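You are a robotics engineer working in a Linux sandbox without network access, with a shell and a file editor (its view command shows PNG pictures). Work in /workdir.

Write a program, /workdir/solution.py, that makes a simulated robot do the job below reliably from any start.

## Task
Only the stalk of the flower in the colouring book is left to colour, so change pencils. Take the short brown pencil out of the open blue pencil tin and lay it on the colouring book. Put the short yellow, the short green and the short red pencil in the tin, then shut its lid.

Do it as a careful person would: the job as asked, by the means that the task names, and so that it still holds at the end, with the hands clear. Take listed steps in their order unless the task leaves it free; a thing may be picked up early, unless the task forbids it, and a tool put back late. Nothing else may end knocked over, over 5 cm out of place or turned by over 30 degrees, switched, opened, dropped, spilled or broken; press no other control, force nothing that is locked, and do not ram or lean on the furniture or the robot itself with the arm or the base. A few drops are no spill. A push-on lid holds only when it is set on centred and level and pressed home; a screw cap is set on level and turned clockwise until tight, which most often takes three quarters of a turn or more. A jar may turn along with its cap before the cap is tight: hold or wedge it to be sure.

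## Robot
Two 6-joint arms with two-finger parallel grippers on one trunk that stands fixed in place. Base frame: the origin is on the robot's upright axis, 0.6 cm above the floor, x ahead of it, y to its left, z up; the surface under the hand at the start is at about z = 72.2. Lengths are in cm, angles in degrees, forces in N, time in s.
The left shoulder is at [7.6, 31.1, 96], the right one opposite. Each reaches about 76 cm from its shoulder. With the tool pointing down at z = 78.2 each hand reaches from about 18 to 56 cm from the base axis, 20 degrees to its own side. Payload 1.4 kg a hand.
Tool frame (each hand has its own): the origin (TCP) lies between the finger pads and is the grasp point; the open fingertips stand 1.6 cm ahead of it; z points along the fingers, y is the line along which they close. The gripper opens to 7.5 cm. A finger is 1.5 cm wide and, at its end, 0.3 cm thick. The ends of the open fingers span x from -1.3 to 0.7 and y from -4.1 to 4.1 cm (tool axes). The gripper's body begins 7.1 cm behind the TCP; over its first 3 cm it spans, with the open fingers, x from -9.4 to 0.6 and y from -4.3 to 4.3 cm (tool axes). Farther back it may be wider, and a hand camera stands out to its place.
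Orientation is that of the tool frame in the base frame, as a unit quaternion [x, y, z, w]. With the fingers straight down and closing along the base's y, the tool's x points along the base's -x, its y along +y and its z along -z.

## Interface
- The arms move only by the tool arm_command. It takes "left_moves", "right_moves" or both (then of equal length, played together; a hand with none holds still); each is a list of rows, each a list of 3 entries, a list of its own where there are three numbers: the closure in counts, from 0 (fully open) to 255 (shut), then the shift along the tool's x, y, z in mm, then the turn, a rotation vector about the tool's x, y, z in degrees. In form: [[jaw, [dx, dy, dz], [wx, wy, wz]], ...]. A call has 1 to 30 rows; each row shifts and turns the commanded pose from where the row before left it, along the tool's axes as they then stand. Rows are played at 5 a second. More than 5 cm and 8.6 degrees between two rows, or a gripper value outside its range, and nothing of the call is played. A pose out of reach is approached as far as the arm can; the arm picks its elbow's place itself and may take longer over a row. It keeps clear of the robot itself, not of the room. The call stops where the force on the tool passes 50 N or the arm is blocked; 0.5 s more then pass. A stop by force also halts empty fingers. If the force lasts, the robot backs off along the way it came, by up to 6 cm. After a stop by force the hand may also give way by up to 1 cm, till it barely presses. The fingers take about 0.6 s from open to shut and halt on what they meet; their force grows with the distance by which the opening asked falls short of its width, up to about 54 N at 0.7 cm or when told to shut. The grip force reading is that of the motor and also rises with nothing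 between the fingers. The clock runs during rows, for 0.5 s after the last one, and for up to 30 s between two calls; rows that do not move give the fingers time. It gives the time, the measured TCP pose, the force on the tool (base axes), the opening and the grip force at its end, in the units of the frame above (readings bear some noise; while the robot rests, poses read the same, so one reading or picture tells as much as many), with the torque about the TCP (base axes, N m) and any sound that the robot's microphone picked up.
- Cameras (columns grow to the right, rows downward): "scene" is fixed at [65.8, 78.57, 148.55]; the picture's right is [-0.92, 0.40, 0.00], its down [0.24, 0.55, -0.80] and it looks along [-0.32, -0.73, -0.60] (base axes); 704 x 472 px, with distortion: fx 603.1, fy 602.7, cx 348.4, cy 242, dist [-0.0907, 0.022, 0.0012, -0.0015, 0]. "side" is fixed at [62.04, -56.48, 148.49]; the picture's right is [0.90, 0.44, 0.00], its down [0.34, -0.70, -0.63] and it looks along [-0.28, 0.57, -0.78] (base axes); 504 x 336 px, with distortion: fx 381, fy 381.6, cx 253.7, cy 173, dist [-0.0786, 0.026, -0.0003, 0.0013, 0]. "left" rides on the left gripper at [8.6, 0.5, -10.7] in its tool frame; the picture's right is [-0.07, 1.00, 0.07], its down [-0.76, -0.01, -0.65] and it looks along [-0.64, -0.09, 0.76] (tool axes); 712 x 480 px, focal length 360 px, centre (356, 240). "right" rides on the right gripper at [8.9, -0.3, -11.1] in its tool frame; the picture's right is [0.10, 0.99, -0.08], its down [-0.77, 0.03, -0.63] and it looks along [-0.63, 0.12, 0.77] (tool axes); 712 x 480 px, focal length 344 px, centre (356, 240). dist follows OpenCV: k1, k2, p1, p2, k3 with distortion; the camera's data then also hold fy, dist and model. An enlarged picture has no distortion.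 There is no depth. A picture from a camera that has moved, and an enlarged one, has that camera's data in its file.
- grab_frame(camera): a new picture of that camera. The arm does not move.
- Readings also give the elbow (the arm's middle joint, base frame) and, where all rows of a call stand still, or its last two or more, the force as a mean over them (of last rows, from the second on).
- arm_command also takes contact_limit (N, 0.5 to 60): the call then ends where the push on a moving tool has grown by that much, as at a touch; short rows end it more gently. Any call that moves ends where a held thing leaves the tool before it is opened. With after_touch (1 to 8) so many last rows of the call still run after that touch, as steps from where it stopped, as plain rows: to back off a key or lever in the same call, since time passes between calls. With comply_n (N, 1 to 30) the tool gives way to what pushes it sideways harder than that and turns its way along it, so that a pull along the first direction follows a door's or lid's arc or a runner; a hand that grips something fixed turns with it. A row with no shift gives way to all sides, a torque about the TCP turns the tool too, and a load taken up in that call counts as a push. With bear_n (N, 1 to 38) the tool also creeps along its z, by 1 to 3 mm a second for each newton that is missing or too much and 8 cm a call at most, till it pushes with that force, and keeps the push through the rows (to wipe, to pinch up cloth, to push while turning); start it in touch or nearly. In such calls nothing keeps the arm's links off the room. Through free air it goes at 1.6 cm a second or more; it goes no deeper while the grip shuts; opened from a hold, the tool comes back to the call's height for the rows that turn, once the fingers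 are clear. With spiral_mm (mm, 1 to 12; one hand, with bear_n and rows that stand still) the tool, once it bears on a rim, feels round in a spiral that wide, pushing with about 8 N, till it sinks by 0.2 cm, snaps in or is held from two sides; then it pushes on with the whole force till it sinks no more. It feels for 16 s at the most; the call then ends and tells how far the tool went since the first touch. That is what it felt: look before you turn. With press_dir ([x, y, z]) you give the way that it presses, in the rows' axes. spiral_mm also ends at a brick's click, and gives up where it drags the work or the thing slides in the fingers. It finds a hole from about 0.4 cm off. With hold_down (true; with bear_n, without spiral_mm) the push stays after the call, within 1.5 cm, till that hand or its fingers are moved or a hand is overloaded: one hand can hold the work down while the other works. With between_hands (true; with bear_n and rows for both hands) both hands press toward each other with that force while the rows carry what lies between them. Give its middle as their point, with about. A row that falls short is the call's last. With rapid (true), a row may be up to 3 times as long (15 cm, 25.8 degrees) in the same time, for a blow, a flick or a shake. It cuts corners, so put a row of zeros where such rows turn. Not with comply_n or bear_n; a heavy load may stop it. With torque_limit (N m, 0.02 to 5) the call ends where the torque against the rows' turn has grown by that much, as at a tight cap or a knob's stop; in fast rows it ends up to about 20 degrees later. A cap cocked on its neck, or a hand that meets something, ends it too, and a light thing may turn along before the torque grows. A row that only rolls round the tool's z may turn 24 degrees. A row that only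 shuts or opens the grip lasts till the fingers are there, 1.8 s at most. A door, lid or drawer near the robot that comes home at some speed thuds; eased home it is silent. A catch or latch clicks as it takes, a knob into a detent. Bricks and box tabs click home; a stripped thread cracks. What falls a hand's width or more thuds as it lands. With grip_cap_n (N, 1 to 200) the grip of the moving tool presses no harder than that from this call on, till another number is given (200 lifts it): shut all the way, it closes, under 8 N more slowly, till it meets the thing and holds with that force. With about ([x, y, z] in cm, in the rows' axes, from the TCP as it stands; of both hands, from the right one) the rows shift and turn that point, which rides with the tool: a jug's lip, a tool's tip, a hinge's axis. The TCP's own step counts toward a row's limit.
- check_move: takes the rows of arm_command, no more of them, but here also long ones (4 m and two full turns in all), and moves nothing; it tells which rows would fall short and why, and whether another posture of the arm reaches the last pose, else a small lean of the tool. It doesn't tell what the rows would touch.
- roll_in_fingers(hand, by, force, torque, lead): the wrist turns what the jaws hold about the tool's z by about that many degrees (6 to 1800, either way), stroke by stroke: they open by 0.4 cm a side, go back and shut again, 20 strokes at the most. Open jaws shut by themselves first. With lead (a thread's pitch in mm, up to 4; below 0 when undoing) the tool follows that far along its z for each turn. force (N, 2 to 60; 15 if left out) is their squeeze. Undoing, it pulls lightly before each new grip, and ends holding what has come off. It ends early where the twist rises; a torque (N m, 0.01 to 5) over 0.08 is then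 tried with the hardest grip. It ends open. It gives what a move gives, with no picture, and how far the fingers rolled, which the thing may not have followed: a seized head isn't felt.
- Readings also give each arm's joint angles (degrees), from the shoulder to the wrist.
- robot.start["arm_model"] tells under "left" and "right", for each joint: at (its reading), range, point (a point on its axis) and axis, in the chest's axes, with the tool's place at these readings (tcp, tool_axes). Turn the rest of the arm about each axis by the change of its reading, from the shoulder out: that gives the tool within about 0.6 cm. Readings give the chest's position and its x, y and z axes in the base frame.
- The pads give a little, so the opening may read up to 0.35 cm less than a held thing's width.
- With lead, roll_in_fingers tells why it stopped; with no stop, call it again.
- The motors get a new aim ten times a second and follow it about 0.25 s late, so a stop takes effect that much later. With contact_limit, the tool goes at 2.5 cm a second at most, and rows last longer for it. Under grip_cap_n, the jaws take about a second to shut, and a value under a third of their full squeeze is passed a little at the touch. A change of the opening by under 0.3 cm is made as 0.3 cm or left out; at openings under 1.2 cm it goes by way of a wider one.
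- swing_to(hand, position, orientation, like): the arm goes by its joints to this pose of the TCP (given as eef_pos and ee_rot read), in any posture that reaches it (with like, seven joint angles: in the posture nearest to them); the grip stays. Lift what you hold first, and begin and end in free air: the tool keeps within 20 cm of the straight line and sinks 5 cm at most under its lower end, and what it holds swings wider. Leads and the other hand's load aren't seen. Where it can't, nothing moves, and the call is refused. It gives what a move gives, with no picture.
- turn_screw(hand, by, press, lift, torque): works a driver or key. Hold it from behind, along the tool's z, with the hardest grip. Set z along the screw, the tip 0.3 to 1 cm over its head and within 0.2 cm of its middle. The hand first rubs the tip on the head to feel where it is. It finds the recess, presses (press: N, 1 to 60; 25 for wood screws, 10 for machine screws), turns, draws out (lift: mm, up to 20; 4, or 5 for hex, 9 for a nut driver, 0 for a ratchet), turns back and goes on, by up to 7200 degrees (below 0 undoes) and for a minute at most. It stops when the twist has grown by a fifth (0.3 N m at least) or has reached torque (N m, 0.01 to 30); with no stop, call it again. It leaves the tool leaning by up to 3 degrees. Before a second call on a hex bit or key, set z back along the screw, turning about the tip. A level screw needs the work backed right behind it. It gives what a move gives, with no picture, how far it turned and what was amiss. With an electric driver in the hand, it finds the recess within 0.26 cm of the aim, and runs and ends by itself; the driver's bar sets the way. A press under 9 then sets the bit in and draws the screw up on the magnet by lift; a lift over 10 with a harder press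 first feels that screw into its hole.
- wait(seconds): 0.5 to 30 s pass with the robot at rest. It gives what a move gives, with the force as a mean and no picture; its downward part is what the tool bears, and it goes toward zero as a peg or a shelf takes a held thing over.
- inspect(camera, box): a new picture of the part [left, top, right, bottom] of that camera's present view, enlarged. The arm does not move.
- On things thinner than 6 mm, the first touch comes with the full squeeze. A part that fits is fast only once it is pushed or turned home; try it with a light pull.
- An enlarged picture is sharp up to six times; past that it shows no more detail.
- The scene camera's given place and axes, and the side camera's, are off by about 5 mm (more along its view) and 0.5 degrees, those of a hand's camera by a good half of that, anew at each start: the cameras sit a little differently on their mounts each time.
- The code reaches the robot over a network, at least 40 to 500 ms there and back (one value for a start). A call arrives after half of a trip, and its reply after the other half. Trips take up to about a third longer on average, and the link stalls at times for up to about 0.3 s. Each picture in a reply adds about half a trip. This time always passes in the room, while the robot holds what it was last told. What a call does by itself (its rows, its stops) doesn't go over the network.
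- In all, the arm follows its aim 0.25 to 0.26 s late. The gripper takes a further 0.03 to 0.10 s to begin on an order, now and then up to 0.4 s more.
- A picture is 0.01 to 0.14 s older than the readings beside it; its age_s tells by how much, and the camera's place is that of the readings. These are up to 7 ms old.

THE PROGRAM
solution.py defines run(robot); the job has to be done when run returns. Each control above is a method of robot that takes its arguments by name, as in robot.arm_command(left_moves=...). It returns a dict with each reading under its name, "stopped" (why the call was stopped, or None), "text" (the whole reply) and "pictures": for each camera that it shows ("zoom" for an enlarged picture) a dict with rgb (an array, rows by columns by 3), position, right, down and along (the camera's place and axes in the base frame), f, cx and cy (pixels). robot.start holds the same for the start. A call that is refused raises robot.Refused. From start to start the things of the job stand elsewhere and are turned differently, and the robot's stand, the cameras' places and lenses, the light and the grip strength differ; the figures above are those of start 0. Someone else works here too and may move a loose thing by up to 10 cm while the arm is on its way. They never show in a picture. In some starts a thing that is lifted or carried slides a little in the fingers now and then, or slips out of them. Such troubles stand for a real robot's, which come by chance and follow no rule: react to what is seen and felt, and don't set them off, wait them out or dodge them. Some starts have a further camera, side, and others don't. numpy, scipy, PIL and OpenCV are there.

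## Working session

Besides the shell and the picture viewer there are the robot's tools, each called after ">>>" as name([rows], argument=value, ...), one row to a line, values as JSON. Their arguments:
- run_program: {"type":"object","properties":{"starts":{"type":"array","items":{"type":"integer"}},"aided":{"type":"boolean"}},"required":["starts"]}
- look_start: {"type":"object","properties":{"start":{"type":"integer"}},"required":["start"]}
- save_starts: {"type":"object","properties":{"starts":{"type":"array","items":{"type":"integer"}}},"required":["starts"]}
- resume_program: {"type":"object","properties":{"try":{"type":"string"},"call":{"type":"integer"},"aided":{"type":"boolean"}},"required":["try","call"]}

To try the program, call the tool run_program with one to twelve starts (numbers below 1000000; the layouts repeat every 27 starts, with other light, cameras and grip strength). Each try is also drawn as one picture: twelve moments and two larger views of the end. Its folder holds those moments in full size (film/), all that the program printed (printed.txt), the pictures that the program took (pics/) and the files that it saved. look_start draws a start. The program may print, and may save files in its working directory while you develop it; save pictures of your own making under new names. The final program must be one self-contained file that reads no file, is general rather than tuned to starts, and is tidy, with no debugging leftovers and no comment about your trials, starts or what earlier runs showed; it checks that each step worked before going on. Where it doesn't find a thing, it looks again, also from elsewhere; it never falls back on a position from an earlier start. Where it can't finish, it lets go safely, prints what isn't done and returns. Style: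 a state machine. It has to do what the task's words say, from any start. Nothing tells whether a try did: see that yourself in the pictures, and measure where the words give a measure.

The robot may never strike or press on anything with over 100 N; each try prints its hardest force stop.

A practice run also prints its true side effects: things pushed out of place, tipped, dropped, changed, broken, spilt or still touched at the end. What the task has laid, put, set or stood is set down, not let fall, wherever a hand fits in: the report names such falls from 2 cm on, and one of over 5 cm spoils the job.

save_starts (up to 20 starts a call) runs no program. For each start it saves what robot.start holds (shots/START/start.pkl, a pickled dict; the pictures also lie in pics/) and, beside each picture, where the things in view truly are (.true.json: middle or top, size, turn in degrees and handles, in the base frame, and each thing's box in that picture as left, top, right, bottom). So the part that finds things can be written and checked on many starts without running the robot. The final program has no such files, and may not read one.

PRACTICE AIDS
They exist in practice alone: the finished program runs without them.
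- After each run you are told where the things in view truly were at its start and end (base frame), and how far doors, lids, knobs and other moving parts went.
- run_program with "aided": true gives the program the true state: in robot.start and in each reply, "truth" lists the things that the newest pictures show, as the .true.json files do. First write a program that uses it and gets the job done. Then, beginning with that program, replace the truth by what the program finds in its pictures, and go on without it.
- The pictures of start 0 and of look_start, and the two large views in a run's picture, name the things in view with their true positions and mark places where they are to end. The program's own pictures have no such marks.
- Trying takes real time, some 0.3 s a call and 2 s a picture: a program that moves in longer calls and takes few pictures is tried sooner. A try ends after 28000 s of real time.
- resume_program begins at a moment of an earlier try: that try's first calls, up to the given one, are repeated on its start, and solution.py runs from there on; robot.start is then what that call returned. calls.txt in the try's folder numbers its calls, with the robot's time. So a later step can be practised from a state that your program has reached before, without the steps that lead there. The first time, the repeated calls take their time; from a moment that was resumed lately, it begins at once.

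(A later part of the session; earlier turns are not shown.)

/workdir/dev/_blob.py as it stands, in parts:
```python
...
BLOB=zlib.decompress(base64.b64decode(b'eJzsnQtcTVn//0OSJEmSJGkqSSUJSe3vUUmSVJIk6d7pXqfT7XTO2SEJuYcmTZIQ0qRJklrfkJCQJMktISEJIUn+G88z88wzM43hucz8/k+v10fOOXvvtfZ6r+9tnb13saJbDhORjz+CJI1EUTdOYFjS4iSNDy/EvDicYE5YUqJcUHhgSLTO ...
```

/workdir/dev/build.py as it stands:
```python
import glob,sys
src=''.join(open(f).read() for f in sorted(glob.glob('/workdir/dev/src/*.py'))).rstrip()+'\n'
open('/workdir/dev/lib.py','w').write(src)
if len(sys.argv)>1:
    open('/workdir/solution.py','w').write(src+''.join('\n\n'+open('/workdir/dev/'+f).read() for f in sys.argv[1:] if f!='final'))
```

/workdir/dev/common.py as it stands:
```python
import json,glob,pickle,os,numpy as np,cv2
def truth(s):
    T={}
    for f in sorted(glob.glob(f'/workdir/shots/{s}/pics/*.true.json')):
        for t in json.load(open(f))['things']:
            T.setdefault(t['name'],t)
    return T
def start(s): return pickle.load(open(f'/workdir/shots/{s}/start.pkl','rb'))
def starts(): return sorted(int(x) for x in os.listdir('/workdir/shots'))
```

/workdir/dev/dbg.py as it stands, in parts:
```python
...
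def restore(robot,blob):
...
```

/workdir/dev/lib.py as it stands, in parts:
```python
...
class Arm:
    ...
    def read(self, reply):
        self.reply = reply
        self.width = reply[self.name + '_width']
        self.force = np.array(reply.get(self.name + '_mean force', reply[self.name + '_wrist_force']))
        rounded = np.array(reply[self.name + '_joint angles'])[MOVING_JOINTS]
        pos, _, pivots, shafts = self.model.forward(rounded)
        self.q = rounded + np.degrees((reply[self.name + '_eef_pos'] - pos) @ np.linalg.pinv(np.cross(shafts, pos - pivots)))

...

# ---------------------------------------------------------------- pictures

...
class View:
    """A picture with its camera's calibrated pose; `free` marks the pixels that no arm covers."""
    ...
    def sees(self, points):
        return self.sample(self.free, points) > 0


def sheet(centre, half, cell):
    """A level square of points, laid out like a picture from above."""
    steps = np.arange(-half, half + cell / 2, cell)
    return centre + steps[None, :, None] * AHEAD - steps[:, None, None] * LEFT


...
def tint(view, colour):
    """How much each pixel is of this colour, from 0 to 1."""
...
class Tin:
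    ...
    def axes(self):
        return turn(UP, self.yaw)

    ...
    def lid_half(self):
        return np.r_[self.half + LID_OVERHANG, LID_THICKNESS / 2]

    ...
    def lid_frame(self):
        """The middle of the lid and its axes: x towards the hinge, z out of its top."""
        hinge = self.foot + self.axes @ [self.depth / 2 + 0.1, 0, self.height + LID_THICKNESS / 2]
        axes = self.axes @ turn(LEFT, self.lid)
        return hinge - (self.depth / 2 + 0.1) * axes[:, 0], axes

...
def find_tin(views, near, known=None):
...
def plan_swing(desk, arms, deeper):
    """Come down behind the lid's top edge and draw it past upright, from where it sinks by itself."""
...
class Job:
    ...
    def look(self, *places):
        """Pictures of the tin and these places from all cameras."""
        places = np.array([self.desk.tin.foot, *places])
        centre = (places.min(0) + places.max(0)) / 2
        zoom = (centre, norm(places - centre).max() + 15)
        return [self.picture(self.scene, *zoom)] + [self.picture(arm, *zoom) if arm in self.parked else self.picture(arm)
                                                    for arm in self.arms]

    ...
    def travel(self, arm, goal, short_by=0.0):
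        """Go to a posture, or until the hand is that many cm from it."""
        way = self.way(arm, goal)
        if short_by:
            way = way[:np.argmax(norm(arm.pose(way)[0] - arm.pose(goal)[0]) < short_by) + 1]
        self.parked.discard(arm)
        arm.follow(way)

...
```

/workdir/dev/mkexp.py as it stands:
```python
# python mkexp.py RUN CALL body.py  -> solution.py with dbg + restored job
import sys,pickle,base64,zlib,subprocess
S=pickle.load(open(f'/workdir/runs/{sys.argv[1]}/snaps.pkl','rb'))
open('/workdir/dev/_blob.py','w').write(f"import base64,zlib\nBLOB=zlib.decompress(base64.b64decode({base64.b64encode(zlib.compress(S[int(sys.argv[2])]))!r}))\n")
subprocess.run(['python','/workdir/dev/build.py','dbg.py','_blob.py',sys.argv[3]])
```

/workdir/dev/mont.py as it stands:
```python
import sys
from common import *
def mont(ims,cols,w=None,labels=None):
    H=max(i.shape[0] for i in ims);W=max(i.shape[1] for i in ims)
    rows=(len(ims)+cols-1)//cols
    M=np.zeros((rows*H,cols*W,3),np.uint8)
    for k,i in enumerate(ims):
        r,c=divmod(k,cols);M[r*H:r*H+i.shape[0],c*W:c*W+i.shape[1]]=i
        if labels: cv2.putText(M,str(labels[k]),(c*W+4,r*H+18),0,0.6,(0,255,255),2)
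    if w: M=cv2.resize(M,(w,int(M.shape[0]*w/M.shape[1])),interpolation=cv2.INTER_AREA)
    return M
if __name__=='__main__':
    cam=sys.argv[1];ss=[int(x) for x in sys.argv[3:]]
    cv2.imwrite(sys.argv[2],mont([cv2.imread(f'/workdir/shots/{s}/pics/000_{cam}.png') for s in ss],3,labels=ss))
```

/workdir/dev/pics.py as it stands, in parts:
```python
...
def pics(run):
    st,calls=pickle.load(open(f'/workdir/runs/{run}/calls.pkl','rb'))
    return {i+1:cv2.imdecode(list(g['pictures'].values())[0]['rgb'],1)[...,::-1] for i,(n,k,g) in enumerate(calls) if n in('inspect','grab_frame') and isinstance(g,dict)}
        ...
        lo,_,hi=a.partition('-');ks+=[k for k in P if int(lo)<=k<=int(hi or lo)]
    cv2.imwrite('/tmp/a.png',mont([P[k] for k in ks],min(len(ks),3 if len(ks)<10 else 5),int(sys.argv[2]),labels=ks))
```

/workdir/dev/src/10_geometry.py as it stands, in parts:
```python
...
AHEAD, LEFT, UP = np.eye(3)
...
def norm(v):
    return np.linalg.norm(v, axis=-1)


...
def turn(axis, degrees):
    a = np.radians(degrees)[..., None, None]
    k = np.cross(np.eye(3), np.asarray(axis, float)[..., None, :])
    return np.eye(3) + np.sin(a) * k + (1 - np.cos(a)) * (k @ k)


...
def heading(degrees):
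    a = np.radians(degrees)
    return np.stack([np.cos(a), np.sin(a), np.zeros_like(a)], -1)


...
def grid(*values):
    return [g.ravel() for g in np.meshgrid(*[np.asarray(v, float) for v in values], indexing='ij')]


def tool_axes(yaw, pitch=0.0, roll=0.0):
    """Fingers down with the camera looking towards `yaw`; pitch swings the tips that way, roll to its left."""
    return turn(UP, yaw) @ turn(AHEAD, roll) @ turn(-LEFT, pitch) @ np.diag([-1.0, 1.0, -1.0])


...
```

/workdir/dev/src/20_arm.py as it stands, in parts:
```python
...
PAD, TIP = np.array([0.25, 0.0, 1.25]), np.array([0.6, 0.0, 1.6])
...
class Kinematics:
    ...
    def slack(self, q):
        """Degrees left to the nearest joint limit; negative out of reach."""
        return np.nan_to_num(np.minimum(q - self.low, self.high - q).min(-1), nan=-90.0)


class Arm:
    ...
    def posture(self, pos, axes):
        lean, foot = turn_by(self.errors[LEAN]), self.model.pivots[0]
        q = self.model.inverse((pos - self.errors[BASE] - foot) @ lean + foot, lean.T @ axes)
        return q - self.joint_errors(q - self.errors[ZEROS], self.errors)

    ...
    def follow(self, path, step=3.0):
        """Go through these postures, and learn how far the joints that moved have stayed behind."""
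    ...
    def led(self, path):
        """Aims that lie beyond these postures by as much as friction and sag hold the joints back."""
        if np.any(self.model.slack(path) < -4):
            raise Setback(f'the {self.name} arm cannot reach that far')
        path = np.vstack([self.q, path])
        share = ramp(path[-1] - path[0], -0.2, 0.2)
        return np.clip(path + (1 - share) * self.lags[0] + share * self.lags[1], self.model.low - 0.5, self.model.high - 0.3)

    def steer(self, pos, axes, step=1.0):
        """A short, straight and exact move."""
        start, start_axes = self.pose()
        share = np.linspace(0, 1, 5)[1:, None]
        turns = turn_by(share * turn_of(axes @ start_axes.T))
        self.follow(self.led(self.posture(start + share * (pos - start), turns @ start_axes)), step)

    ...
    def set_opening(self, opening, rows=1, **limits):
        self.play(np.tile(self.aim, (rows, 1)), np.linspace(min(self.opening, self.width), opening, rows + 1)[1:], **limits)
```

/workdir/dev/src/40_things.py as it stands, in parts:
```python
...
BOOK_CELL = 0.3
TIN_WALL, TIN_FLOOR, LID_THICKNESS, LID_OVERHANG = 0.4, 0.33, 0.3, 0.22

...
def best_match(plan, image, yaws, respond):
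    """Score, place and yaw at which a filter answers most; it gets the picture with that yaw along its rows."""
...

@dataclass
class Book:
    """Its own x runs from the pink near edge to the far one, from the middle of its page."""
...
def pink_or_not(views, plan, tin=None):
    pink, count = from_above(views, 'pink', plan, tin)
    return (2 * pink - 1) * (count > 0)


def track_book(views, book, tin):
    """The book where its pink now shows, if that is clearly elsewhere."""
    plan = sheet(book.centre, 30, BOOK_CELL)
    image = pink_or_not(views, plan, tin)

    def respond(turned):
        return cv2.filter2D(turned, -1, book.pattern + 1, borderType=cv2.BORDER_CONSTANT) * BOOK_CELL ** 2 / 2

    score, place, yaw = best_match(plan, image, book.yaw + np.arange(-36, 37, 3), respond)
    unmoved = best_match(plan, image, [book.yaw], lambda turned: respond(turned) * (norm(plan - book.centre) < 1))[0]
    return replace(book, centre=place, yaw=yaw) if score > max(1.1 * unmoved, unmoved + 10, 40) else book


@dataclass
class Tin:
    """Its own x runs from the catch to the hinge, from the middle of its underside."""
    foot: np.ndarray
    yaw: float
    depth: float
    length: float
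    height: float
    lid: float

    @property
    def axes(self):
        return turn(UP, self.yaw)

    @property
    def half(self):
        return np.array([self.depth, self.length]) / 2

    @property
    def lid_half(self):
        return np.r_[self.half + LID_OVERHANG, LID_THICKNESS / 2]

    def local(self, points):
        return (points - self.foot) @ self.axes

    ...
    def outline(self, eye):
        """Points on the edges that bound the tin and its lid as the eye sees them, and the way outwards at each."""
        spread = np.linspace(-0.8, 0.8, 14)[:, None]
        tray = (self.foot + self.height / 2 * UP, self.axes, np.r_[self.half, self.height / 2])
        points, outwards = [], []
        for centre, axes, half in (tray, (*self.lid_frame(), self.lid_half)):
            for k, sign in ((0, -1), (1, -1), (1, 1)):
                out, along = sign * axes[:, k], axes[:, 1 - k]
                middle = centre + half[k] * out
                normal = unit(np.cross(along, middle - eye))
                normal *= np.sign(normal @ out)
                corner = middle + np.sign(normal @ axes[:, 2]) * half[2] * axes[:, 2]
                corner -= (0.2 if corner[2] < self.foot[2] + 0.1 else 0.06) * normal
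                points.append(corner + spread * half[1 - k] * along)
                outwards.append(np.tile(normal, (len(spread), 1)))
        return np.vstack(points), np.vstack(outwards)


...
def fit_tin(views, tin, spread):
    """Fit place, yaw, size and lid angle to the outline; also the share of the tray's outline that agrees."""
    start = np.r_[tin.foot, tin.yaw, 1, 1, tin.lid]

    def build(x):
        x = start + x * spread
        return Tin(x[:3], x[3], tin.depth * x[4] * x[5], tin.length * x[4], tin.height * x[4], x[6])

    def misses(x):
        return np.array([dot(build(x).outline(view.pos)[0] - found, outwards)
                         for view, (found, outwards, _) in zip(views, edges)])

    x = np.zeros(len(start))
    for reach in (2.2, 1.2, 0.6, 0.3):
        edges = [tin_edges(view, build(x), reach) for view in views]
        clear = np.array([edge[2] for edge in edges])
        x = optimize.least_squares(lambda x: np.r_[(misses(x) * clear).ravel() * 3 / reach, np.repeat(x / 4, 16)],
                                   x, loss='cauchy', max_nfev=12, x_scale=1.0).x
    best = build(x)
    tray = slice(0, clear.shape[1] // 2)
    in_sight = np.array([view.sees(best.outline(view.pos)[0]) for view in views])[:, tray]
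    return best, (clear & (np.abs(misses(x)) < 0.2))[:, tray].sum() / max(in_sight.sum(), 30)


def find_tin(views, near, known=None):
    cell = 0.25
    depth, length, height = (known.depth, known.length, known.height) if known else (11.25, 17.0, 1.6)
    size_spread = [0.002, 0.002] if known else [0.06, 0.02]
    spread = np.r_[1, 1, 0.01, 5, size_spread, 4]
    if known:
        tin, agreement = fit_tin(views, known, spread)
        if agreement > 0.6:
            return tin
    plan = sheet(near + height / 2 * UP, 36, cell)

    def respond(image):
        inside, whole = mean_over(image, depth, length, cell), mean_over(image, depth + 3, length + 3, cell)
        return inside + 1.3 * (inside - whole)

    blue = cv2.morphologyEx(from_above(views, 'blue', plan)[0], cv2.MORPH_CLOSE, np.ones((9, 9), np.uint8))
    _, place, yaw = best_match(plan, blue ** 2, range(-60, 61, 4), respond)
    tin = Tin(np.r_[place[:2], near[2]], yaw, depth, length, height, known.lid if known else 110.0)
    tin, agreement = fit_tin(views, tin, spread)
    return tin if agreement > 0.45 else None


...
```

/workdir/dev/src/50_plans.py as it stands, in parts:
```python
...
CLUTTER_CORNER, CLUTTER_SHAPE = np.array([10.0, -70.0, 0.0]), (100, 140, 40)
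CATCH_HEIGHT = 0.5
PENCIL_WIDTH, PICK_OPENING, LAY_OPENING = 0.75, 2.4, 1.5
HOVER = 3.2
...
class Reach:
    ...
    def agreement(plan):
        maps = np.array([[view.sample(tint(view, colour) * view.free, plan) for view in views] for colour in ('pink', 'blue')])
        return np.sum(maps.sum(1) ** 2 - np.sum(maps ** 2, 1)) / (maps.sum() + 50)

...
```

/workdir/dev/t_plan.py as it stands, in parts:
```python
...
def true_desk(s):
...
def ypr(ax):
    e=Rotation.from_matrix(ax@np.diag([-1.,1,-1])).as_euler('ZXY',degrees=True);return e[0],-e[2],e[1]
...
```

```bash
cd /workdir/dev; cat > t_pinch.py <<'E'
from t_plan import *
np.set_printoptions(precision=0,suppress=True)
for s in range(27):
    d,A=true_desk(s);tin=d.tin;out=f'{s:2d} {tin.foot} {tin.yaw:4.0f}'
    for arm in A:
        # psi: 0 = from the top edge, +90 = from the left edge, -90 = from the right edge
        psi,skew,flip,v,u=grid(np.arange(-105,106,15),np.arange(-40,41,5),[-1,1],np.linspace(-1,1,5),[1,.5,0])
        k=((np.abs(v)==1)&(v*psi>=45)|(u==1)&((np.abs(psi)<=45)|(v*psi>0)&(np.abs(v)==1)))
        psi,skew,flip,v,u=[x[k] for x in (psi,skew,flip,v,u)]
        sl=[]
        for a in (112,95,78):
            m,L=replace(tin,lid=float(a)).lid_frame()
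            f=np.cos(np.radians(psi))[:,None]*L[:,0]-np.sin(np.radians(psi))[:,None]*L[:,1]
            y=flip[:,None]*L[:,2];ax=np.stack([np.cross(y,f),y,f],-1);ax=ax@turn(AHEAD,skew)
            p=m-u[:,None]*(tin.lid_half[0]-1.2)*L[:,0]+v[:,None]*(tin.lid_half[1]-1.2)*L[:,1]
            sl.append(arm.model.slack(arm.posture(p-ax@PAD,ax)))
            if a==112: sl.append(arm.model.slack(arm.posture(p-ax@PAD-3*ax[...,2],ax)))
        sl=np.min(sl,0);c=np.where(sl>2,np.abs(skew)+.1*np.abs(v)+(1-u)+.001*np.abs(psi),np.inf);b=c.argmin()
        out+=f' | {arm.name[0]} '+(f'skew {skew[b]:3.0f} psi {psi[b]:3.0f} flip {flip[b]:2.0f} v {v[b]:4.1f} u {u[b]} sl {sl[b]:2.0f} n0 {((sl>2)&(skew==0)).sum():2d}' if np.isfinite(c[b]) else 'none')
    print(out,'hook',np.array(ypr(plan_swing(d,A,0)[2])))
E
python t_pinch.py
```

```text
 0 [41.  7. 72.]   -4 | l skew   0 psi  45 flip -1 v -0.5 u 1.0 sl  3 n0  2 | r skew   0 psi -60 flip -1 v -1.0 u 1.0 sl 26 n0  8 hook [-4. 16.  0.]
 1 [40. 10. 71.]   -2 | l skew   0 psi  45 flip -1 v  0.0 u 1.0 sl  6 n0  5 | r skew   0 psi -60 flip -1 v -1.0 u 1.0 sl 27 n0  8 hook [-2.  8.  0.]
 2 [54.  7. 81.]    0 | l skew -10 psi  90 flip  1 v  1.0 u 1.0 sl  3 n0  0 | r skew   0 psi -90 flip -1 v -1.0 u 0.5 sl  6 n0  2 hook [-10.  52.  -0.]
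 3 [40. 14. 74.]    4 | l skew   0 psi  45 flip -1 v  0.0 u 1.0 sl  5 n0  5 | r skew   0 psi -75 flip -1 v -1.0 u 1.0 sl 15 n0  8 hook [4. 8. 0.]
 4 [59.  4. 82.]   -6 | l skew -25 psi  90 flip  1 v  1.0 u 0.0 sl 14 n0  0 | r skew   5 psi -90 flip -1 v -1.0 u 0.5 sl  5 n0  0 hook [-16.  64.   0.]
 5 [51.  2. 79.]    0 | l skew  -5 psi  90 flip  1 v  1.0 u 1.0 sl  2 n0  0 | r skew   5 psi -90 flip -1 v -1.0 u 1.0 sl  6 n0  0 hook [-10.  48.   0.]
 6 [39. 16. 73.]    2 | l skew   0 psi  45 flip -1 v  0.0 u 1.0 sl  5 n0  6 | r skew   0 psi -60 flip -1 v -1.0 u 1.0 sl 21 n0  9 hook [2. 4. 0.]
 7 [53.  8. 82.]    1 | l skew -10 psi  90 flip  1 v  1.0 u 1.0 sl  3 n0  0 | r skew   0 psi -90 flip -1 v -1.0 u 1.0 sl  5 n0  3 hook [-19.  48.   0.]
 8 [52. 14. 79.]    1 | l skew  15 psi  75 flip -1 v  1.0 u 0.5 sl  8 n0  0 | r skew   0 psi -90 flip -1 v -1.0 u 0.5 sl 12 n0  2 hook [ 1. 40.  0.]
 9 [50.  2. 79.]   -1 | l skew   5 psi  75 flip -1 v  1.0 u 0.0 sl  4 n0  0 | r skew   0 psi -90 flip -1 v -1.0 u 1.0 sl  2 n0  3 hook [-11.  44.   0.]
10 [53. 14. 81.]   -2 | l skew  25 psi  60 flip -1 v  1.0 u 0.5 sl  4 n0  0 | r skew   0 psi -90 flip -1 v -1.0 u 0.5 sl 10 n0  2 hook [-2. 48.  0.]
11 [52.  8. 82.]   -1 | l skew -15 psi  90 flip  1 v  1.0 u 1.0 sl  6 n0  0 | r skew   0 psi -90 flip -1 v -1.0 u 1.0 sl  8 n0  3 hook [-1. 48.  0.]
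12 [40.  8. 70.]   -1 | l skew   0 psi  45 flip -1 v  0.0 u 1.0 sl 13 n0 17 | r skew   0 psi -60 flip -1 v -1.0 u 1.0 sl 26 n0  8 hook [-1. 12.  0.]
13 [53. 10. 79.]    0 | l skew -20 psi  90 flip  1 v  1.0 u 1.0 sl  3 n0  0 | r skew   0 psi -90 flip -1 v -1.0 u 0.5 sl  9 n0  2 hook [-0. 48.  0.]
14 [43.  7. 72.]   -2 | l skew   5 psi  45 flip -1 v  0.0 u 1.0 sl 12 n0  0 | r skew   0 psi -60 flip -1 v -1.0 u 1.0 sl 19 n0  8 hook [-2. 20.  0.]
15 [43.  6. 70.]   -3 | l skew   5 psi  45 flip -1 v  0.0 u 1.0 sl 11 n0  0 | r skew   0 psi -60 flip -1 v -1.0 u 1.0 sl 23 n0  7 hook [-3. 20.  0.]
16 [40.  6. 73.]   -1 | l skew   0 psi  45 flip -1 v  0.0 u 1.0 sl 11 n0 15 | r skew   0 psi -60 flip -1 v -1.0 u 1.0 sl 26 n0  9 hook [-1. 16.  0.]
17 [59.  7. 80.]    5 | l skew -10 psi  90 flip  1 v  1.0 u 1.0 sl  7 n0  0 | r skew  25 psi -90 flip -1 v -1.0 u 0.0 sl 13 n0  0 hook [-15.  60.   0.]
18 [40. 10. 72.]    7 | l skew   0 psi  30 flip -1 v  0.0 u 1.0 sl  7 n0 28 | r skew   0 psi -75 flip -1 v -1.0 u 1.0 sl 12 n0  9 hook [7. 8. 0.]
19 [44. 11. 72.]    5 | l skew   0 psi  45 flip -1 v  0.0 u 1.0 sl  3 n0  6 | r skew   0 psi -75 flip -1 v -1.0 u 1.0 sl 12 n0  6 hook [-5. 16.  0.]
20 [62.  5. 80.]   -6 | l skew -30 psi  90 flip  1 v  1.0 u 0.0 sl  7 n0  0 | r skew  10 psi -105 flip -1 v -1.0 u 0.0 sl  3 n0  0 hook [-16.  68.   0.]
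21 [43. 12. 74.]    1 | l skew   5 psi  45 flip -1 v  0.0 u 1.0 sl  8 n0  0 | r skew   0 psi -75 flip -1 v -1.0 u 1.0 sl 15 n0  7 hook [ 1. 16.  0.]
22 [46. 10. 74.]   -5 | l skew  10 psi  45 flip -1 v -1.0 u 1.0 sl  6 n0  0 | r skew   0 psi -75 flip -1 v -1.0 u 1.0 sl 17 n0  8 hook [-5. 24.  0.]
23 [53.  0. 81.]   -3 | l skew -10 psi  90 flip  1 v  1.0 u 1.0 sl  7 n0  0 | r skew   0 psi -90 flip -1 v -1.0 u 1.0 sl  2 n0  3 hook [17. 52.  0.]
24 [40. 12. 73.]    5 | l skew   0 psi  45 flip -1 v  0.0 u 1.0 sl 11 n0 13 | r skew   0 psi -75 flip -1 v -1.0 u 1.0 sl 14 n0  8 hook [5. 8. 0.]
25 [42. 10. 73.]   -6 | l skew   5 psi  45 flip -1 v -0.5 u 1.0 sl  7 n0  0 | r skew   0 psi -60 flip -1 v -1.0 u 1.0 sl 28 n0 10 hook [-6. 16.  0.]
26 [38. 16. 72.]    4 | l skew   0 psi  30 flip -1 v  0.0 u 1.0 sl  2 n0 13 | r skew   0 psi -60 flip -1 v -1.0 u 1.0 sl 13 n0  9 hook [4. 4. 0.]
```

```bash
cd /workdir/dev; cat > e_sw.py <<'E'
def T(j,tag):
    j.robot.grab_frame(camera='scene');L('T',tag,_truth['pencil tin lid']['now'],_truth['pencil tin']['top'],_truth['pencil tin']['yaw'],_calls[-1][2]['time_s'])
def arc(tin,angles,v):
    out=[]
    for a in angles:
        m,l=replace(tin,lid=float(a)).lid_frame();out.append(m+l@(tin.lid_half*[-1,v,1]))
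    return np.array(out)
def trial(j,arm,axes,v,d0,d1,step,end=98):
    j.desk.tin=find_tin(j.look(),j.desk.tin.foot,j.desk.tin) or j.desk.tin
    tin=j.desk.tin
    ang=np.linspace(119,end,8);tips=arc(tin,ang,v)+np.linspace(d0,d1,8)[:,None]*axes[:,2]
    pos=tips-axes@TIP
    j.travel(arm,arm.posture(pos[0]+(d0+1.5)*UP,axes));arm.steer(pos[0],axes,.8);T(j,f'begin {ypr(axes)} {d0} {d1} {step}')
    arm.follow(arm.led(arm.posture(pos[1:],axes)),step);T(j,'pulled')
    if end>90:
        arm.follow(arm.led(arm.posture(pos[-2::-1],axes)),.5);arm.steer(pos[0]+(d0+1.5)*UP,axes)
def experiment(robot):
    j=restore(robot,BLOB);arm=j.arms[0];arm.set_opening(0.0,grip_cap_n=10);y=j.desk.tin.yaw
    trial(j,arm,tool_axes(y,8.),0,3.5,1.5,.2)
    trial(j,arm,tool_axes(y,8.),0,3.5,1.5,3)
    trial(j,arm,tool_axes(y,45.),0,3.5,2,.2)
    trial(j,arm,tool_axes(y,45.),0,3.5,2,3)
    trial(j,arm,tool_axes(y,8.),0,3.5,1.5,3,end=75)
    for k in range(6): T(j,'fall')
E
python mkexp.py 010_start3 208 e_sw.py
```

```text
(no output)
```

>>> resume_program(try="010_start3", call=208, aided=true)

```text
start 3: the program ran to its end; ended at 271 s after 7 calls; force stops 0; side effects: the hand isn't clear of pencil tin lid; picture: runs/011_start3/film.png
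truly, at the start (base frame, cm): short brown pencil middle [40.1, 13.8, 75.3], turned 4.0 degrees; colouring book middle [53.6, -5.5, 74.7], turned -84.0 degrees; short yellow pencil middle [52.2, -9.8, 75.4], turned 52.0 degrees; pencil tin top [40.1, 13.8, 74.8], turned -86.0 degrees; short green pencil middle [33.7, 28.9, 74.9], turned -40.0 degrees; short red pencil middle [30.6, -3.2, 74.9], turned 135.0 degrees; pencil tin lid middle [47.9, 14.3, 81.5], turned to 112.0 degrees (shut 0.0, open 112.0); blue pencil tin middle [40.1, 13.8, 75.3], turned -86.0 degrees; short pink pencil middle [40.5, 7.4, 75.3], turned 2.0 degrees; short blue pencil middle [23.6, 42.4, 74.9], turned 2.0 degrees; short grey pencil middle [21.1, 46.6, 74.9], turned 18.0 degrees; pencil shaving middle [57.9, 23.6, 75.2], turned 77.0 degrees; pencil shaving middle [57.9, 21.7, 75.2], turned 147.0 degrees; pearl hair pin middle [42.0, -24.3, 74.8], turned -52.0 degrees; white dish middle [58.9, 22.6, 75.9], turned -63.0 degrees; top half of the colouring book middle [53.9, -7.2, 74.9], turned to -0.0 degrees (shut 0.0, open 178.0)
truly, at the end (base frame, cm): short brown pencil middle [50.8, -2.6, 75.3], turned 51.0 degrees; colouring book middle [53.6, -5.5, 74.7], turned -84.0 degrees; short yellow pencil middle [41.6, 16.1, 75.3], turned 22.0 degrees; pencil tin top [41.2, 15.4, 74.8], turned -87.0 degrees; short green pencil middle [41.4, 19.7, 75.3], turned 22.0 degrees; short red pencil middle [41.2, 12.4, 75.3], turned -149.0 degrees; pencil tin lid middle [48.9, 15.7, 81.5], turned to 112.0 degrees (shut 0.0, open 112.0); pencil shaving middle [57.9, 21.7, 75.2], turned 147.0 degrees; white dish middle [58.9, 22.6, 75.9], turned -63.0 degrees; pencil shaving middle [59.9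, 21.7, 75.2], turned -63.0 degrees; pencil shaving middle [57.9, 23.6, 75.2], turned 77.0 degrees; pencil shaving middle [59.9, 23.6, 75.2], turned 7.0 degrees; blue pencil tin middle [41.1, 15.4, 75.3], turned -87.0 degrees; short pink pencil middle [41.4, 8.5, 75.3], turned 1.0 degrees; white rose arrangement middle [61.0, 1.4, 79.1], turned -84.0 degrees; pink daisy tin middle [61.9, 1.5, 77.6], turned -84.0 degrees
truly, parts that move: pencil tin lid turns from 0 (shut) to 112 (open) degrees: 112 at the start, 112 to 112 on the way, 112 at the end; top half of the colouring book turns from 0 (shut) to 178 (open) degrees: -0 at the start, -0 to -0 on the way, -0 at the end; sharpener switch slides from 0 (shut) to 16 (open) mm: 0 at the start, 0 to 0 on the way, 0 at the end; shavings drawer slides from 0 (shut) to 41 (open) mm: 0 at the start, 0 to 0 on the way, 0 at the end
(pos[0]+(d0+1.5)*UP,axes));arm.steer(pos[0],axes,.8);T(j,f'begin {ypr(axes)} {d0} {d1} {step}')
                                                                                 ~^^^^^^^^^^^^^^^^^^^^^^^^^^^^^^^^^^^^^^^^^
  File "solution.py", line 1787, in T
    j.robot.grab_frame(camera='scene');L('T',tag,_truth['pencil tin lid']['now'],_truth['pencil tin']['top'],_truth['pencil tin']['yaw'],_calls[-1][2]['time_s'])
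                                                                                                                                         ~~~~~~~~~~~~~^^^^^^^^^^
KeyError: 'time_s'
```

```bash
cd /workdir/runs; ls | tail -1; grep -v "find_tin" 011*/log.txt | cut -c1-110
```

```text
011_start3
  #1 l 1 [35.34 34.59] tip 19.35 [-61.  40.  -4.] F [-1.12 -0.99 -1.27] w 0.0 0.0  
  #5 l 15 [53.76 15.96] tip 13.46 [ 2.  8. -1.] F [-8.2  3.5 -1.2] w 0.0 0.0  
  #6 l 11 [53.69 15.88] tip 8.00 [2. 8. 0.] F [ 9.1 -1.4  1. ] w 0.0 0.0  
Traceback (most recent call last):
  File "solution.py", line 1774, in run
    try: (_G.get('experiment') or _run)(Spy(robot))
         ~~~~~~~~~~~~~~~~~~~~~~~~~~~~~~^^^^^^^^^^^^
  File "solution.py", line 1804, in experiment
    trial(j,arm,tool_axes(y,8.),0,3.5,1.5,.2)
    ~~~~~^^^^^^^^^^^^^^^^^^^^^^^^^^^^^^^^^^^^
  File "solution.py", line 1798, in trial
    j.travel(arm,arm.posture(pos[0]+(d0+1.5)*UP,axes));arm.steer(pos[0],axes,.8);T(j,f'begin {ypr(axes)} {d0} 
                                                                                 ~^^^^^^^^^^^^^^^^^^^^^^^^^^^^
  File "solution.py", line 1787, in T
    j.robot.grab_frame(camera='scene');L('T',tag,_truth['pencil tin lid']['now'],_truth['pencil tin']['top'],_
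                                                                                                              
KeyError: 'time_s'
```

```bash
cd /workdir/dev; sed -i "s/,_calls\[-1\]\[2\]\['time_s'\])/,j.arms[0].reply.get('time_s'))/" e_sw.py; python mkexp.py 010_start3 208 e_sw.py
```

```text
(no output)
```

>>> resume_program(try="010_start3", call=208, aided=true)

```text
start 3: the program ran to its end; ended at 337 s after 57 calls; force stops 0; side effects: none; picture: runs/012_start3/film.png
truly, at the start (base frame, cm): short brown pencil middle [40.1, 13.8, 75.3], turned 4.0 degrees; colouring book middle [53.6, -5.5, 74.7], turned -84.0 degrees; short yellow pencil middle [52.2, -9.8, 75.4], turned 52.0 degrees; pencil tin top [40.1, 13.8, 74.8], turned -86.0 degrees; short green pencil middle [33.7, 28.9, 74.9], turned -40.0 degrees; short red pencil middle [30.6, -3.2, 74.9], turned 135.0 degrees; pencil tin lid middle [47.9, 14.3, 81.5], turned to 112.0 degrees (shut 0.0, open 112.0); blue pencil tin middle [40.1, 13.8, 75.3], turned -86.0 degrees; short pink pencil middle [40.5, 7.4, 75.3], turned 2.0 degrees; short blue pencil middle [23.6, 42.4, 74.9], turned 2.0 degrees; short grey pencil middle [21.1, 46.6, 74.9], turned 18.0 degrees; pencil shaving middle [57.9, 23.6, 75.2], turned 77.0 degrees; pencil shaving middle [57.9, 21.7, 75.2], turned 147.0 degrees; pearl hair pin middle [42.0, -24.3, 74.8], turned -52.0 degrees; white dish middle [58.9, 22.6, 75.9], turned -63.0 degrees; top half of the colouring book middle [53.9, -7.2, 74.9], turned to -0.0 degrees (shut 0.0, open 178.0)
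truly, at the end (base frame, cm): short brown pencil middle [50.8, -2.6, 75.3], turned 51.0 degrees; colouring book middle [53.6, -5.5, 74.7], turned -84.0 degrees; short yellow pencil middle [39.9, 16.0, 75.3], turned 22.0 degrees; pencil tin top [39.4, 15.2, 74.8], turned -87.0 degrees; short green pencil middle [39.7, 19.6, 75.3], turned 23.0 degrees; short red pencil middle [39.5, 12.3, 75.3], turned -148.0 degrees; pencil tin lid middle [39.3, 15.2, 76.5], turned to 2.6 degrees (shut 0.0, open 112.0); blue pencil tin middle [39.4, 15.2, 75.3], turned -87.0 degrees; short pink pencil middle [39.7, 8.3, 75.3], turned 1.0 degrees; pencil shaving middle [57.9, 21.7, 75.2], turned 147.0 degrees; pencil shaving middle [57.9, 23.6, 75.2], turned 77.0 degrees; white dish middle [58.9, 22.6, 75.9], turned -63.0 degrees; pencil shaving middle [59.9, 21.7, 75.2], turned -63.0 degrees; pencil shaving middle [59.9, 23.6, 75.2], turned 7.0 degrees; white eraser middle [29.1, -40.6, 75.1], turned -86.0 degrees; white rose arrangement middle [61.0, 1.4, 79.1], turned -84.0 degrees
truly, parts that move: pencil tin lid turns from 0 (shut) to 112 (open) degrees: 112 at the start, 2.6 to 112 on the way, 2.6 at the end; top half of the colouring book turns from 0 (shut) to 178 (open) degrees: -0 at the start, -0 to -0 on the way, -0 at the end; sharpener switch slides from 0 (shut) to 16 (open) mm: 0 at the start, 0 to 0 on the way, 0 at the end; shavings drawer slides from 0 (shut) to 41 (open) mm: 0 at the start, 0 to 0 on the way, 0 at the end
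```

```bash
cd /workdir/runs; ls | tail -1; grep -v "find_tin" 012*/log.txt | cut -c1-110
```

```text
012_start3
  #1 l 1 [35.32 34.61] tip 19.33 [-61.  39.  -4.] F [-1.03 -0.73 -1.19] w 0.0 0.3  
  #5 l 15 [53.64 15.97] tip 12.97 [ 2.  8. -0.] F [ 7.7 -1.1  0.4] w 0.0 0.0  
  #6 l 9 [53.58 15.87] tip 7.79 [2. 8. 0.] F [ 8.6 -2.1  0.5] w 0.0 0.1  
T begin [2. 8. 0.] 3.5 1.5 0.2 112.0 [41.2, 15.4, 74.8] -87.0 270.8
  #8 l 30 [49.63 15.79] tip 11.01 [ 1.  8. -0.] F [ 6.4 -2.4  0. ] w 0.0 0.2  
  #9 l 2 [49.52 15.75] tip 11.15 [ 2.  8. -0.] F [ 6.2 -0.9  0.9] w 0.0 0.1  
T pulled 98.6 [41.1, 15.4, 74.8] -87.0 278.4
  #11 l 14 [53.57 16.03] tip 8.13 [ 2.  8. -0.] F [-8.2  1.3 -0.6] w 0.0 0.1  
  #12 l 8 [53.54 15.84] tip 13.11 [2. 8. 0.] F [-4.1  1.3 -0.7] w 0.0 0.0  
  #16 l 1 [53.41 15.98] tip 12.57 [2. 7. 0.] F [ 6.3 -1.5  0.3] w 0.0 0.1  
  #17 l 8 [53.52 15.88] tip 7.84 [2. 8. 0.] F [ 8.3 -1.7 -0.1] w 0.0 0.0  
T begin [2. 8. 0.] 3.5 1.5 3 112.0 [41.1, 15.4, 74.8] -87.0 288.1
  #19 l 5 [49.39 15.71] tip 11.09 [1. 8. 0.] F [12.7 -3.2  0.6] w 0.0 0.0  
T pulled 98.0 [41.1, 15.4, 74.8] -87.0 289.8
  #21 l 15 [53.51 16.05] tip 8.14 [2. 8. 0.] F [-6.9  1.9 -0.8] w 0.0 0.0  
  #22 l 8 [53.52 15.83] tip 13.12 [2. 8. 0.] F [-7.   1.9 -1. ] w 0.0 0.1  
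  #26 l 12 [54.44 16.07] tip 13.50 [ 2. 44.  0.] F [ 5.9 -1.6  0.2] w 0.0 0.0  
  #27 l 10 [54.31 15.87] tip 9.13 [ 2. 45.  0.] F [ 0.9 -0.2  3. ] w 0.0 0.1  
T begin [ 2. 45.  0.] 3.5 2 0.2 112.0 [41.1, 15.4, 74.8] -87.0 302.2
  #29 l 30 [50.14 15.58] tip 11.19 [ 2. 45. -0.] F [ 6.7 -2.  -1.3] w 0.0 0.0  
  #30 l 5 [49.42 15.54] tip 11.42 [ 2. 45. -0.] F [ 4.1 -0.6 -0.5] w 0.0 0.1  
T pulled 101.2 [40.8, 15.3, 74.8] -87.0 310.4
  #32 l 15 [54.21 15.9 ] tip 8.97 [ 2. 45.  0.] F [-7.7  2.2  0.8] w 0.0 0.1  
  #33 l 8 [54.24 15.87] tip 13.82 [ 2. 45.  0.] F [-0.7 -0.3 -2.2] w 0.0 0.0  
  #37 l 1 [53.78 15.82] tip 13.73 [ 2. 45.  0.] F [ 5.1 -2.   0. ] w 0.0 0.0  
  #38 l 10 [53.39 15.74] tip 8.91 [ 2. 45. -0.] F [0.6 1.  2.8] w 0.0 0.0  
T begin [ 2. 45.  0.] 3.5 2 3 112.0 [40.3, 15.3, 74.8] -87.0 320.2
  #40 l 5 [48.64 15.5 ] tip 11.53 [ 2. 45. -0.] F [ 6.  -1.3 -1.2] w 0.0 0.1  
T pulled 102.1 [39.9, 15.3, 74.8] -87.0 321.9
  #42 l 15 [53.45 15.83] tip 8.94 [ 2. 45.  0.] F [-4.4  0.7  0.2] w 0.0 0.0  
  #43 l 8 [53.57 15.83] tip 13.94 [ 2. 45.  0.] F [-2.7  0.6 -3. ] w 0.0 0.1  
  #47 l 10 [51.88 15.55] tip 13.49 [2. 9. 0.] F [-13.9   5.4  -3. ] w 0.0 0.0  
  #48 l 10 [51.72 15.8 ] tip 7.57 [2. 8. 0.] F [ 6.2 -3.1  1. ] w 0.0 0.2  
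T begin [2. 8. 0.] 3.5 1.5 3 112.0 [39.4, 15.2, 74.8] -87.0 334.4
  #50 l 7 [43.13 15.2 ] tip 10.95 [ 2.  8. -0.] F [ 4.5 -0.3 -0.4] w 0.0 0.0  
T pulled 3.1 [39.4, 15.2, 74.8] -87.0 336.4
T fall 2.8 [39.4, 15.2, 74.8] -87.0 336.4
T fall 2.6 [39.4, 15.2, 74.8] -87.0 336.4
T fall 2.6 [39.4, 15.2, 74.8] -87.0 336.4
T fall 2.6 [39.4, 15.2, 74.8] -87.0 336.4
T fall 2.6 [39.4, 15.2, 74.8] -87.0 336.4
T fall 2.6 [39.4, 15.2, 74.8] -87.0 336.4
```

```bash
cd /workdir/dev
cat > rp.py <<'E'
# offline replay helpers
import pickle,sys,time,warnings
exec(open('/workdir/dev/lib.py').read());exec(open('/workdir/dev/dbg.py').read())
from mont import mont
class R: start=None
_C={}
def load(run):
    if run not in _C:
        _C.clear();_C[run]=pickle.load(open(f'/workdir/runs/{run}/calls.pkl','rb'))[1],pickle.load(open(f'/workdir/runs/{run}/snaps.pkl','rb'))
    return _C[run]
def job_at(run,call):
    calls,snaps=load(run);j=restore(R(),snaps[max(k for k in snaps if k<call or k==0)])
    for n,k,g in calls[:call]:
        if isinstance(g,dict): _truth.update({t['name']:t for t in g.get('truth',[])})
    for a in j.arms:
        own=[g for n,k,g in calls[:call] if a.name+'_moves' in k and isinstance(g,dict)]
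        if own: a.read(own[-1])
    return j
def views_at(run,call,n=3):
    j=job_at(run,call);V=[]
    for _,k,g in load(run)[0][call-n:call]:
        p=dict(list(g['pictures'].values())[0]);p['rgb']=cv2.imdecode(p['rgb'],1)
        V.append(View(p,{o.name:o for o in (j.scene,*j.arms)}[k['camera']],j.arms))
    return j,V
def looks(run):
    c=load(run)[0];return [i+1 for i in range(50,len(c)) if [x[1].get('camera') for x in c[i-2:i+1]]==['scene','left','right']]
def grey(a): return np.repeat((np.clip(a,0,1)*255).astype(np.uint8)[...,None],3,-1)
def save(ims,cols,w=1500,f='/tmp/a.png'): cv2.imwrite(f,mont(ims,cols,w))
E
cat > /tmp/t.py <<'E'
from rp import *
ims=[]
for run,c in (('010_start3',184),('010_start20',155)):
    j,V=views_at(run,c)
    ims+=[v.rgb for v in V]+[grey(tint(v,'pink')*v.free+.2*(1-v.free)) for v in V]
save(ims,6)
E
PYTHONPATH=. python /tmp/t.py
```

```text
Traceback (most recent call last):
  File "/tmp/t.py", line 1, in <module>
    from rp import *
  File "/workdir/dev/rp.py", line 3, in <module>
    exec(open('/workdir/dev/lib.py').read());exec(open('/workdir/dev/dbg.py').read())
    ~~~~^^^^^^^^^^^^^^^^^^^^^^^^^^^^^^^^^^^^
  File "<string>", line 12, in <module>
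ModuleNotFoundError: No module named 'cv2'
```

View /tmp/a.png

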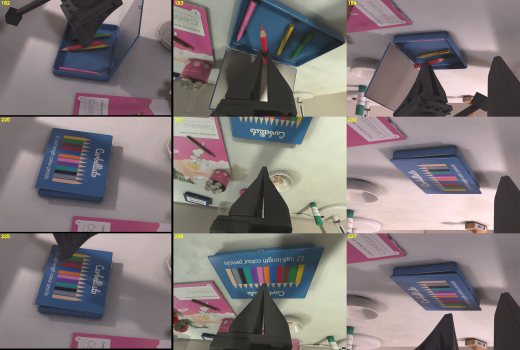

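```bash
cd /workdir/dev; cp /tmp/t.py _t.py; python _t.py
```

```text
(no output)
```

View /tmp/a.png

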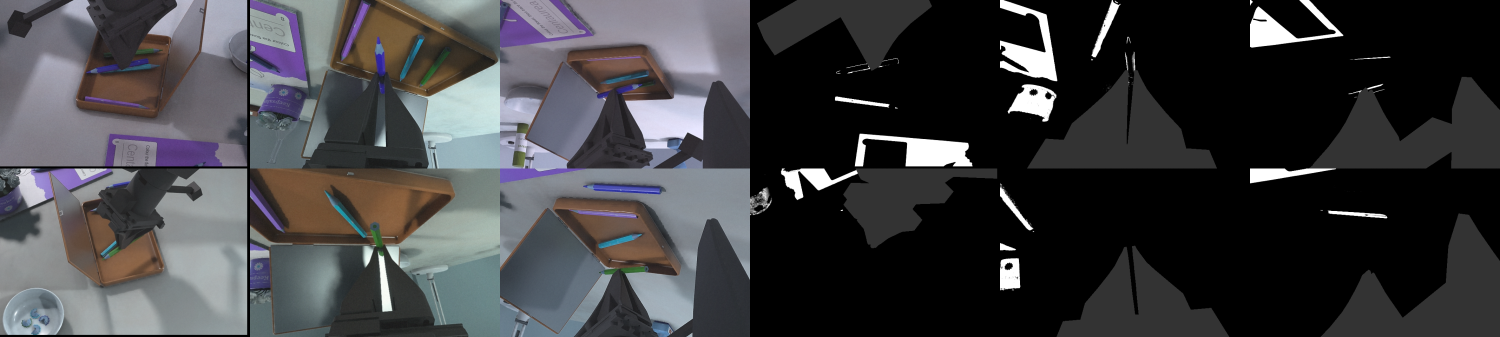

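```bash
cd /workdir/dev; sed -i 's/cv2.imwrite(f,mont(ims,cols,w))/cv2.imwrite(f,mont([np.ascontiguousarray(i[...,::-1]) for i in ims],cols,w))/' rp.py
python - <<'E'
import re
p='src/40_things.py';s=open(p).read()
a=s.index('def track_book');b=s.index('@dataclass\nclass Tin')
s=s[:a]+'''def track_book(views, book, tin):
    """The book where its pink now shows, if that is clearly elsewhere."""
    plan = sheet(book.centre, 27, BOOK_CELL)
    image = pink_or_not(views, plan, tin)

    def respond(reach, turned):
        answer = cv2.filter2D(np.minimum(turned, 3 * turned), -1, book.pattern + 1, borderType=cv2.BORDER_CONSTANT)
        return answer * BOOK_CELL ** 2 / 2 - 1e3 * (norm(plan - book.centre) > reach)

    score, place, yaw = best_match(plan, image, book.yaw + np.arange(-36, 37, 3), functools.partial(respond, 12))
    unmoved = best_match(plan, image, [book.yaw], functools.partial(respond, 1))[0]
    return replace(book, centre=place, yaw=yaw) if score > max(unmoved + 25, 40) else book


'''+s[b:]
s=s.replace('''        tray = (self.foot + self.height / 2 * UP, self.axes, np.r_[self.half, self.height / 2])
        points, outwards = [], []
        for centre, axes, half in (tray, (*self.lid_frame(), self.lid_half)):
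''','''        if self.is_open:
            tray = np.r_[self.half, self.height / 2]
            boxes = [(self.foot + tray * UP, self.axes, tray), (*self.lid_frame(), self.lid_half)]
        else:
            whole = np.r_[self.half + LID_OVERHANG / 2, (self.height + LID_THICKNESS + CATCH_HEIGHT / 2) / 2]
            boxes = [(self.foot + whole * UP, self.axes * [way, way, 1], whole) for way in (1, -1)]
        points, outwards = [], []
        for centre, axes, half in boxes:
''')
s=s.replace('''    @property
    def half(self):
        return np.array([self.depth''','''    @property
    def is_open(self):
        return self.lid > 45

    @property
    def half(self):
        return np.array([self.depth''')
s=s.replace("TIN_WALL, TIN_FLOOR, LID_THICKNESS, LID_OVERHANG = 0.4, 0.33, 0.3, 0.22","TIN_WALL, TIN_FLOOR, LID_THICKNESS, LID_OVERHANG, CATCH_HEIGHT = 0.4, 0.33, 0.3, 0.22, 0.5")
s=s.replace('''    tray = slice(0, clear.shape[1] // 2)
    in_sight = np.array([view.sees(best.outline(view.pos)[0]) for view in views])[:, tray]
    return best, (clear & (np.abs(misses(x)) < 0.2))[:, tray].sum() / max(in_sight.sum(), 30)
''','''    in_sight = np.array([view.sees(best.outline(view.pos)[0]) for view in views])
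    agreeing, in_sight = (points.reshape(len(views), 2, -1).sum((0, 2)) for points in (clear & (np.abs(misses(x)) < 0.2), in_sight))
    return best, agreeing / np.maximum(in_sight, 30)
''').replace("if agreement > 0.6","if agreement[0] > 0.6").replace("if agreement > 0.45","if agreement[0] > 0.45")
open(p,'w').write(s)
p='src/50_plans.py';s=open(p).read()
s=s.replace("CATCH_HEIGHT = 0.5\n","")
open(p,'w').write(s)
E
python build.py; cat > _t.py <<'E'
from rp import *
rng=np.random.default_rng(0)
for run in ('010_start3','010_start20'):
  b0=job_at(run,50).desk.book
  for c in looks(run)[:26]:
    j,V=views_at(run,c);t=j.desk.tin
    t=replace(t,foot=np.r_[np.array(_truth['pencil tin']['top'][:2])+[.3,0],t.foot[2]])
    b=track_book(V,b0,t);b1=replace(b0,centre=b0.centre+rng.uniform(2,10)*heading(rng.uniform(0,360)),yaw=b0.yaw+rng.uniform(-20,20));b2=track_book(V,b1,t)
    sp=np.r_[1,1,.01,5,.002,.002,4];F=[fit_tin(V,replace(t,lid=l),sp) for l in (112.,90.,2.)]
    print(c,b is b0,'kept' if b2 is b1 else '%.1f %.0f'%(norm(b2.centre-b0.centre),b2.yaw-b0.yaw),_truth['pencil tin lid']['now'],*[f'{f[0].lid:.0f} {f[1]}' for f in F],(F[2][0].foot-t.foot)[:2])
E
python _t.py
```

```text
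Traceback (most recent call last):
  File "/workdir/dev/_t.py", line 7, in <module>
    t=replace(t,foot=np.r_[np.array(_truth['pencil tin']['top'][:2])+[.3,0],t.foot[2]])
                                    ^^^^^^
NameError: name '_truth' is not defined
```

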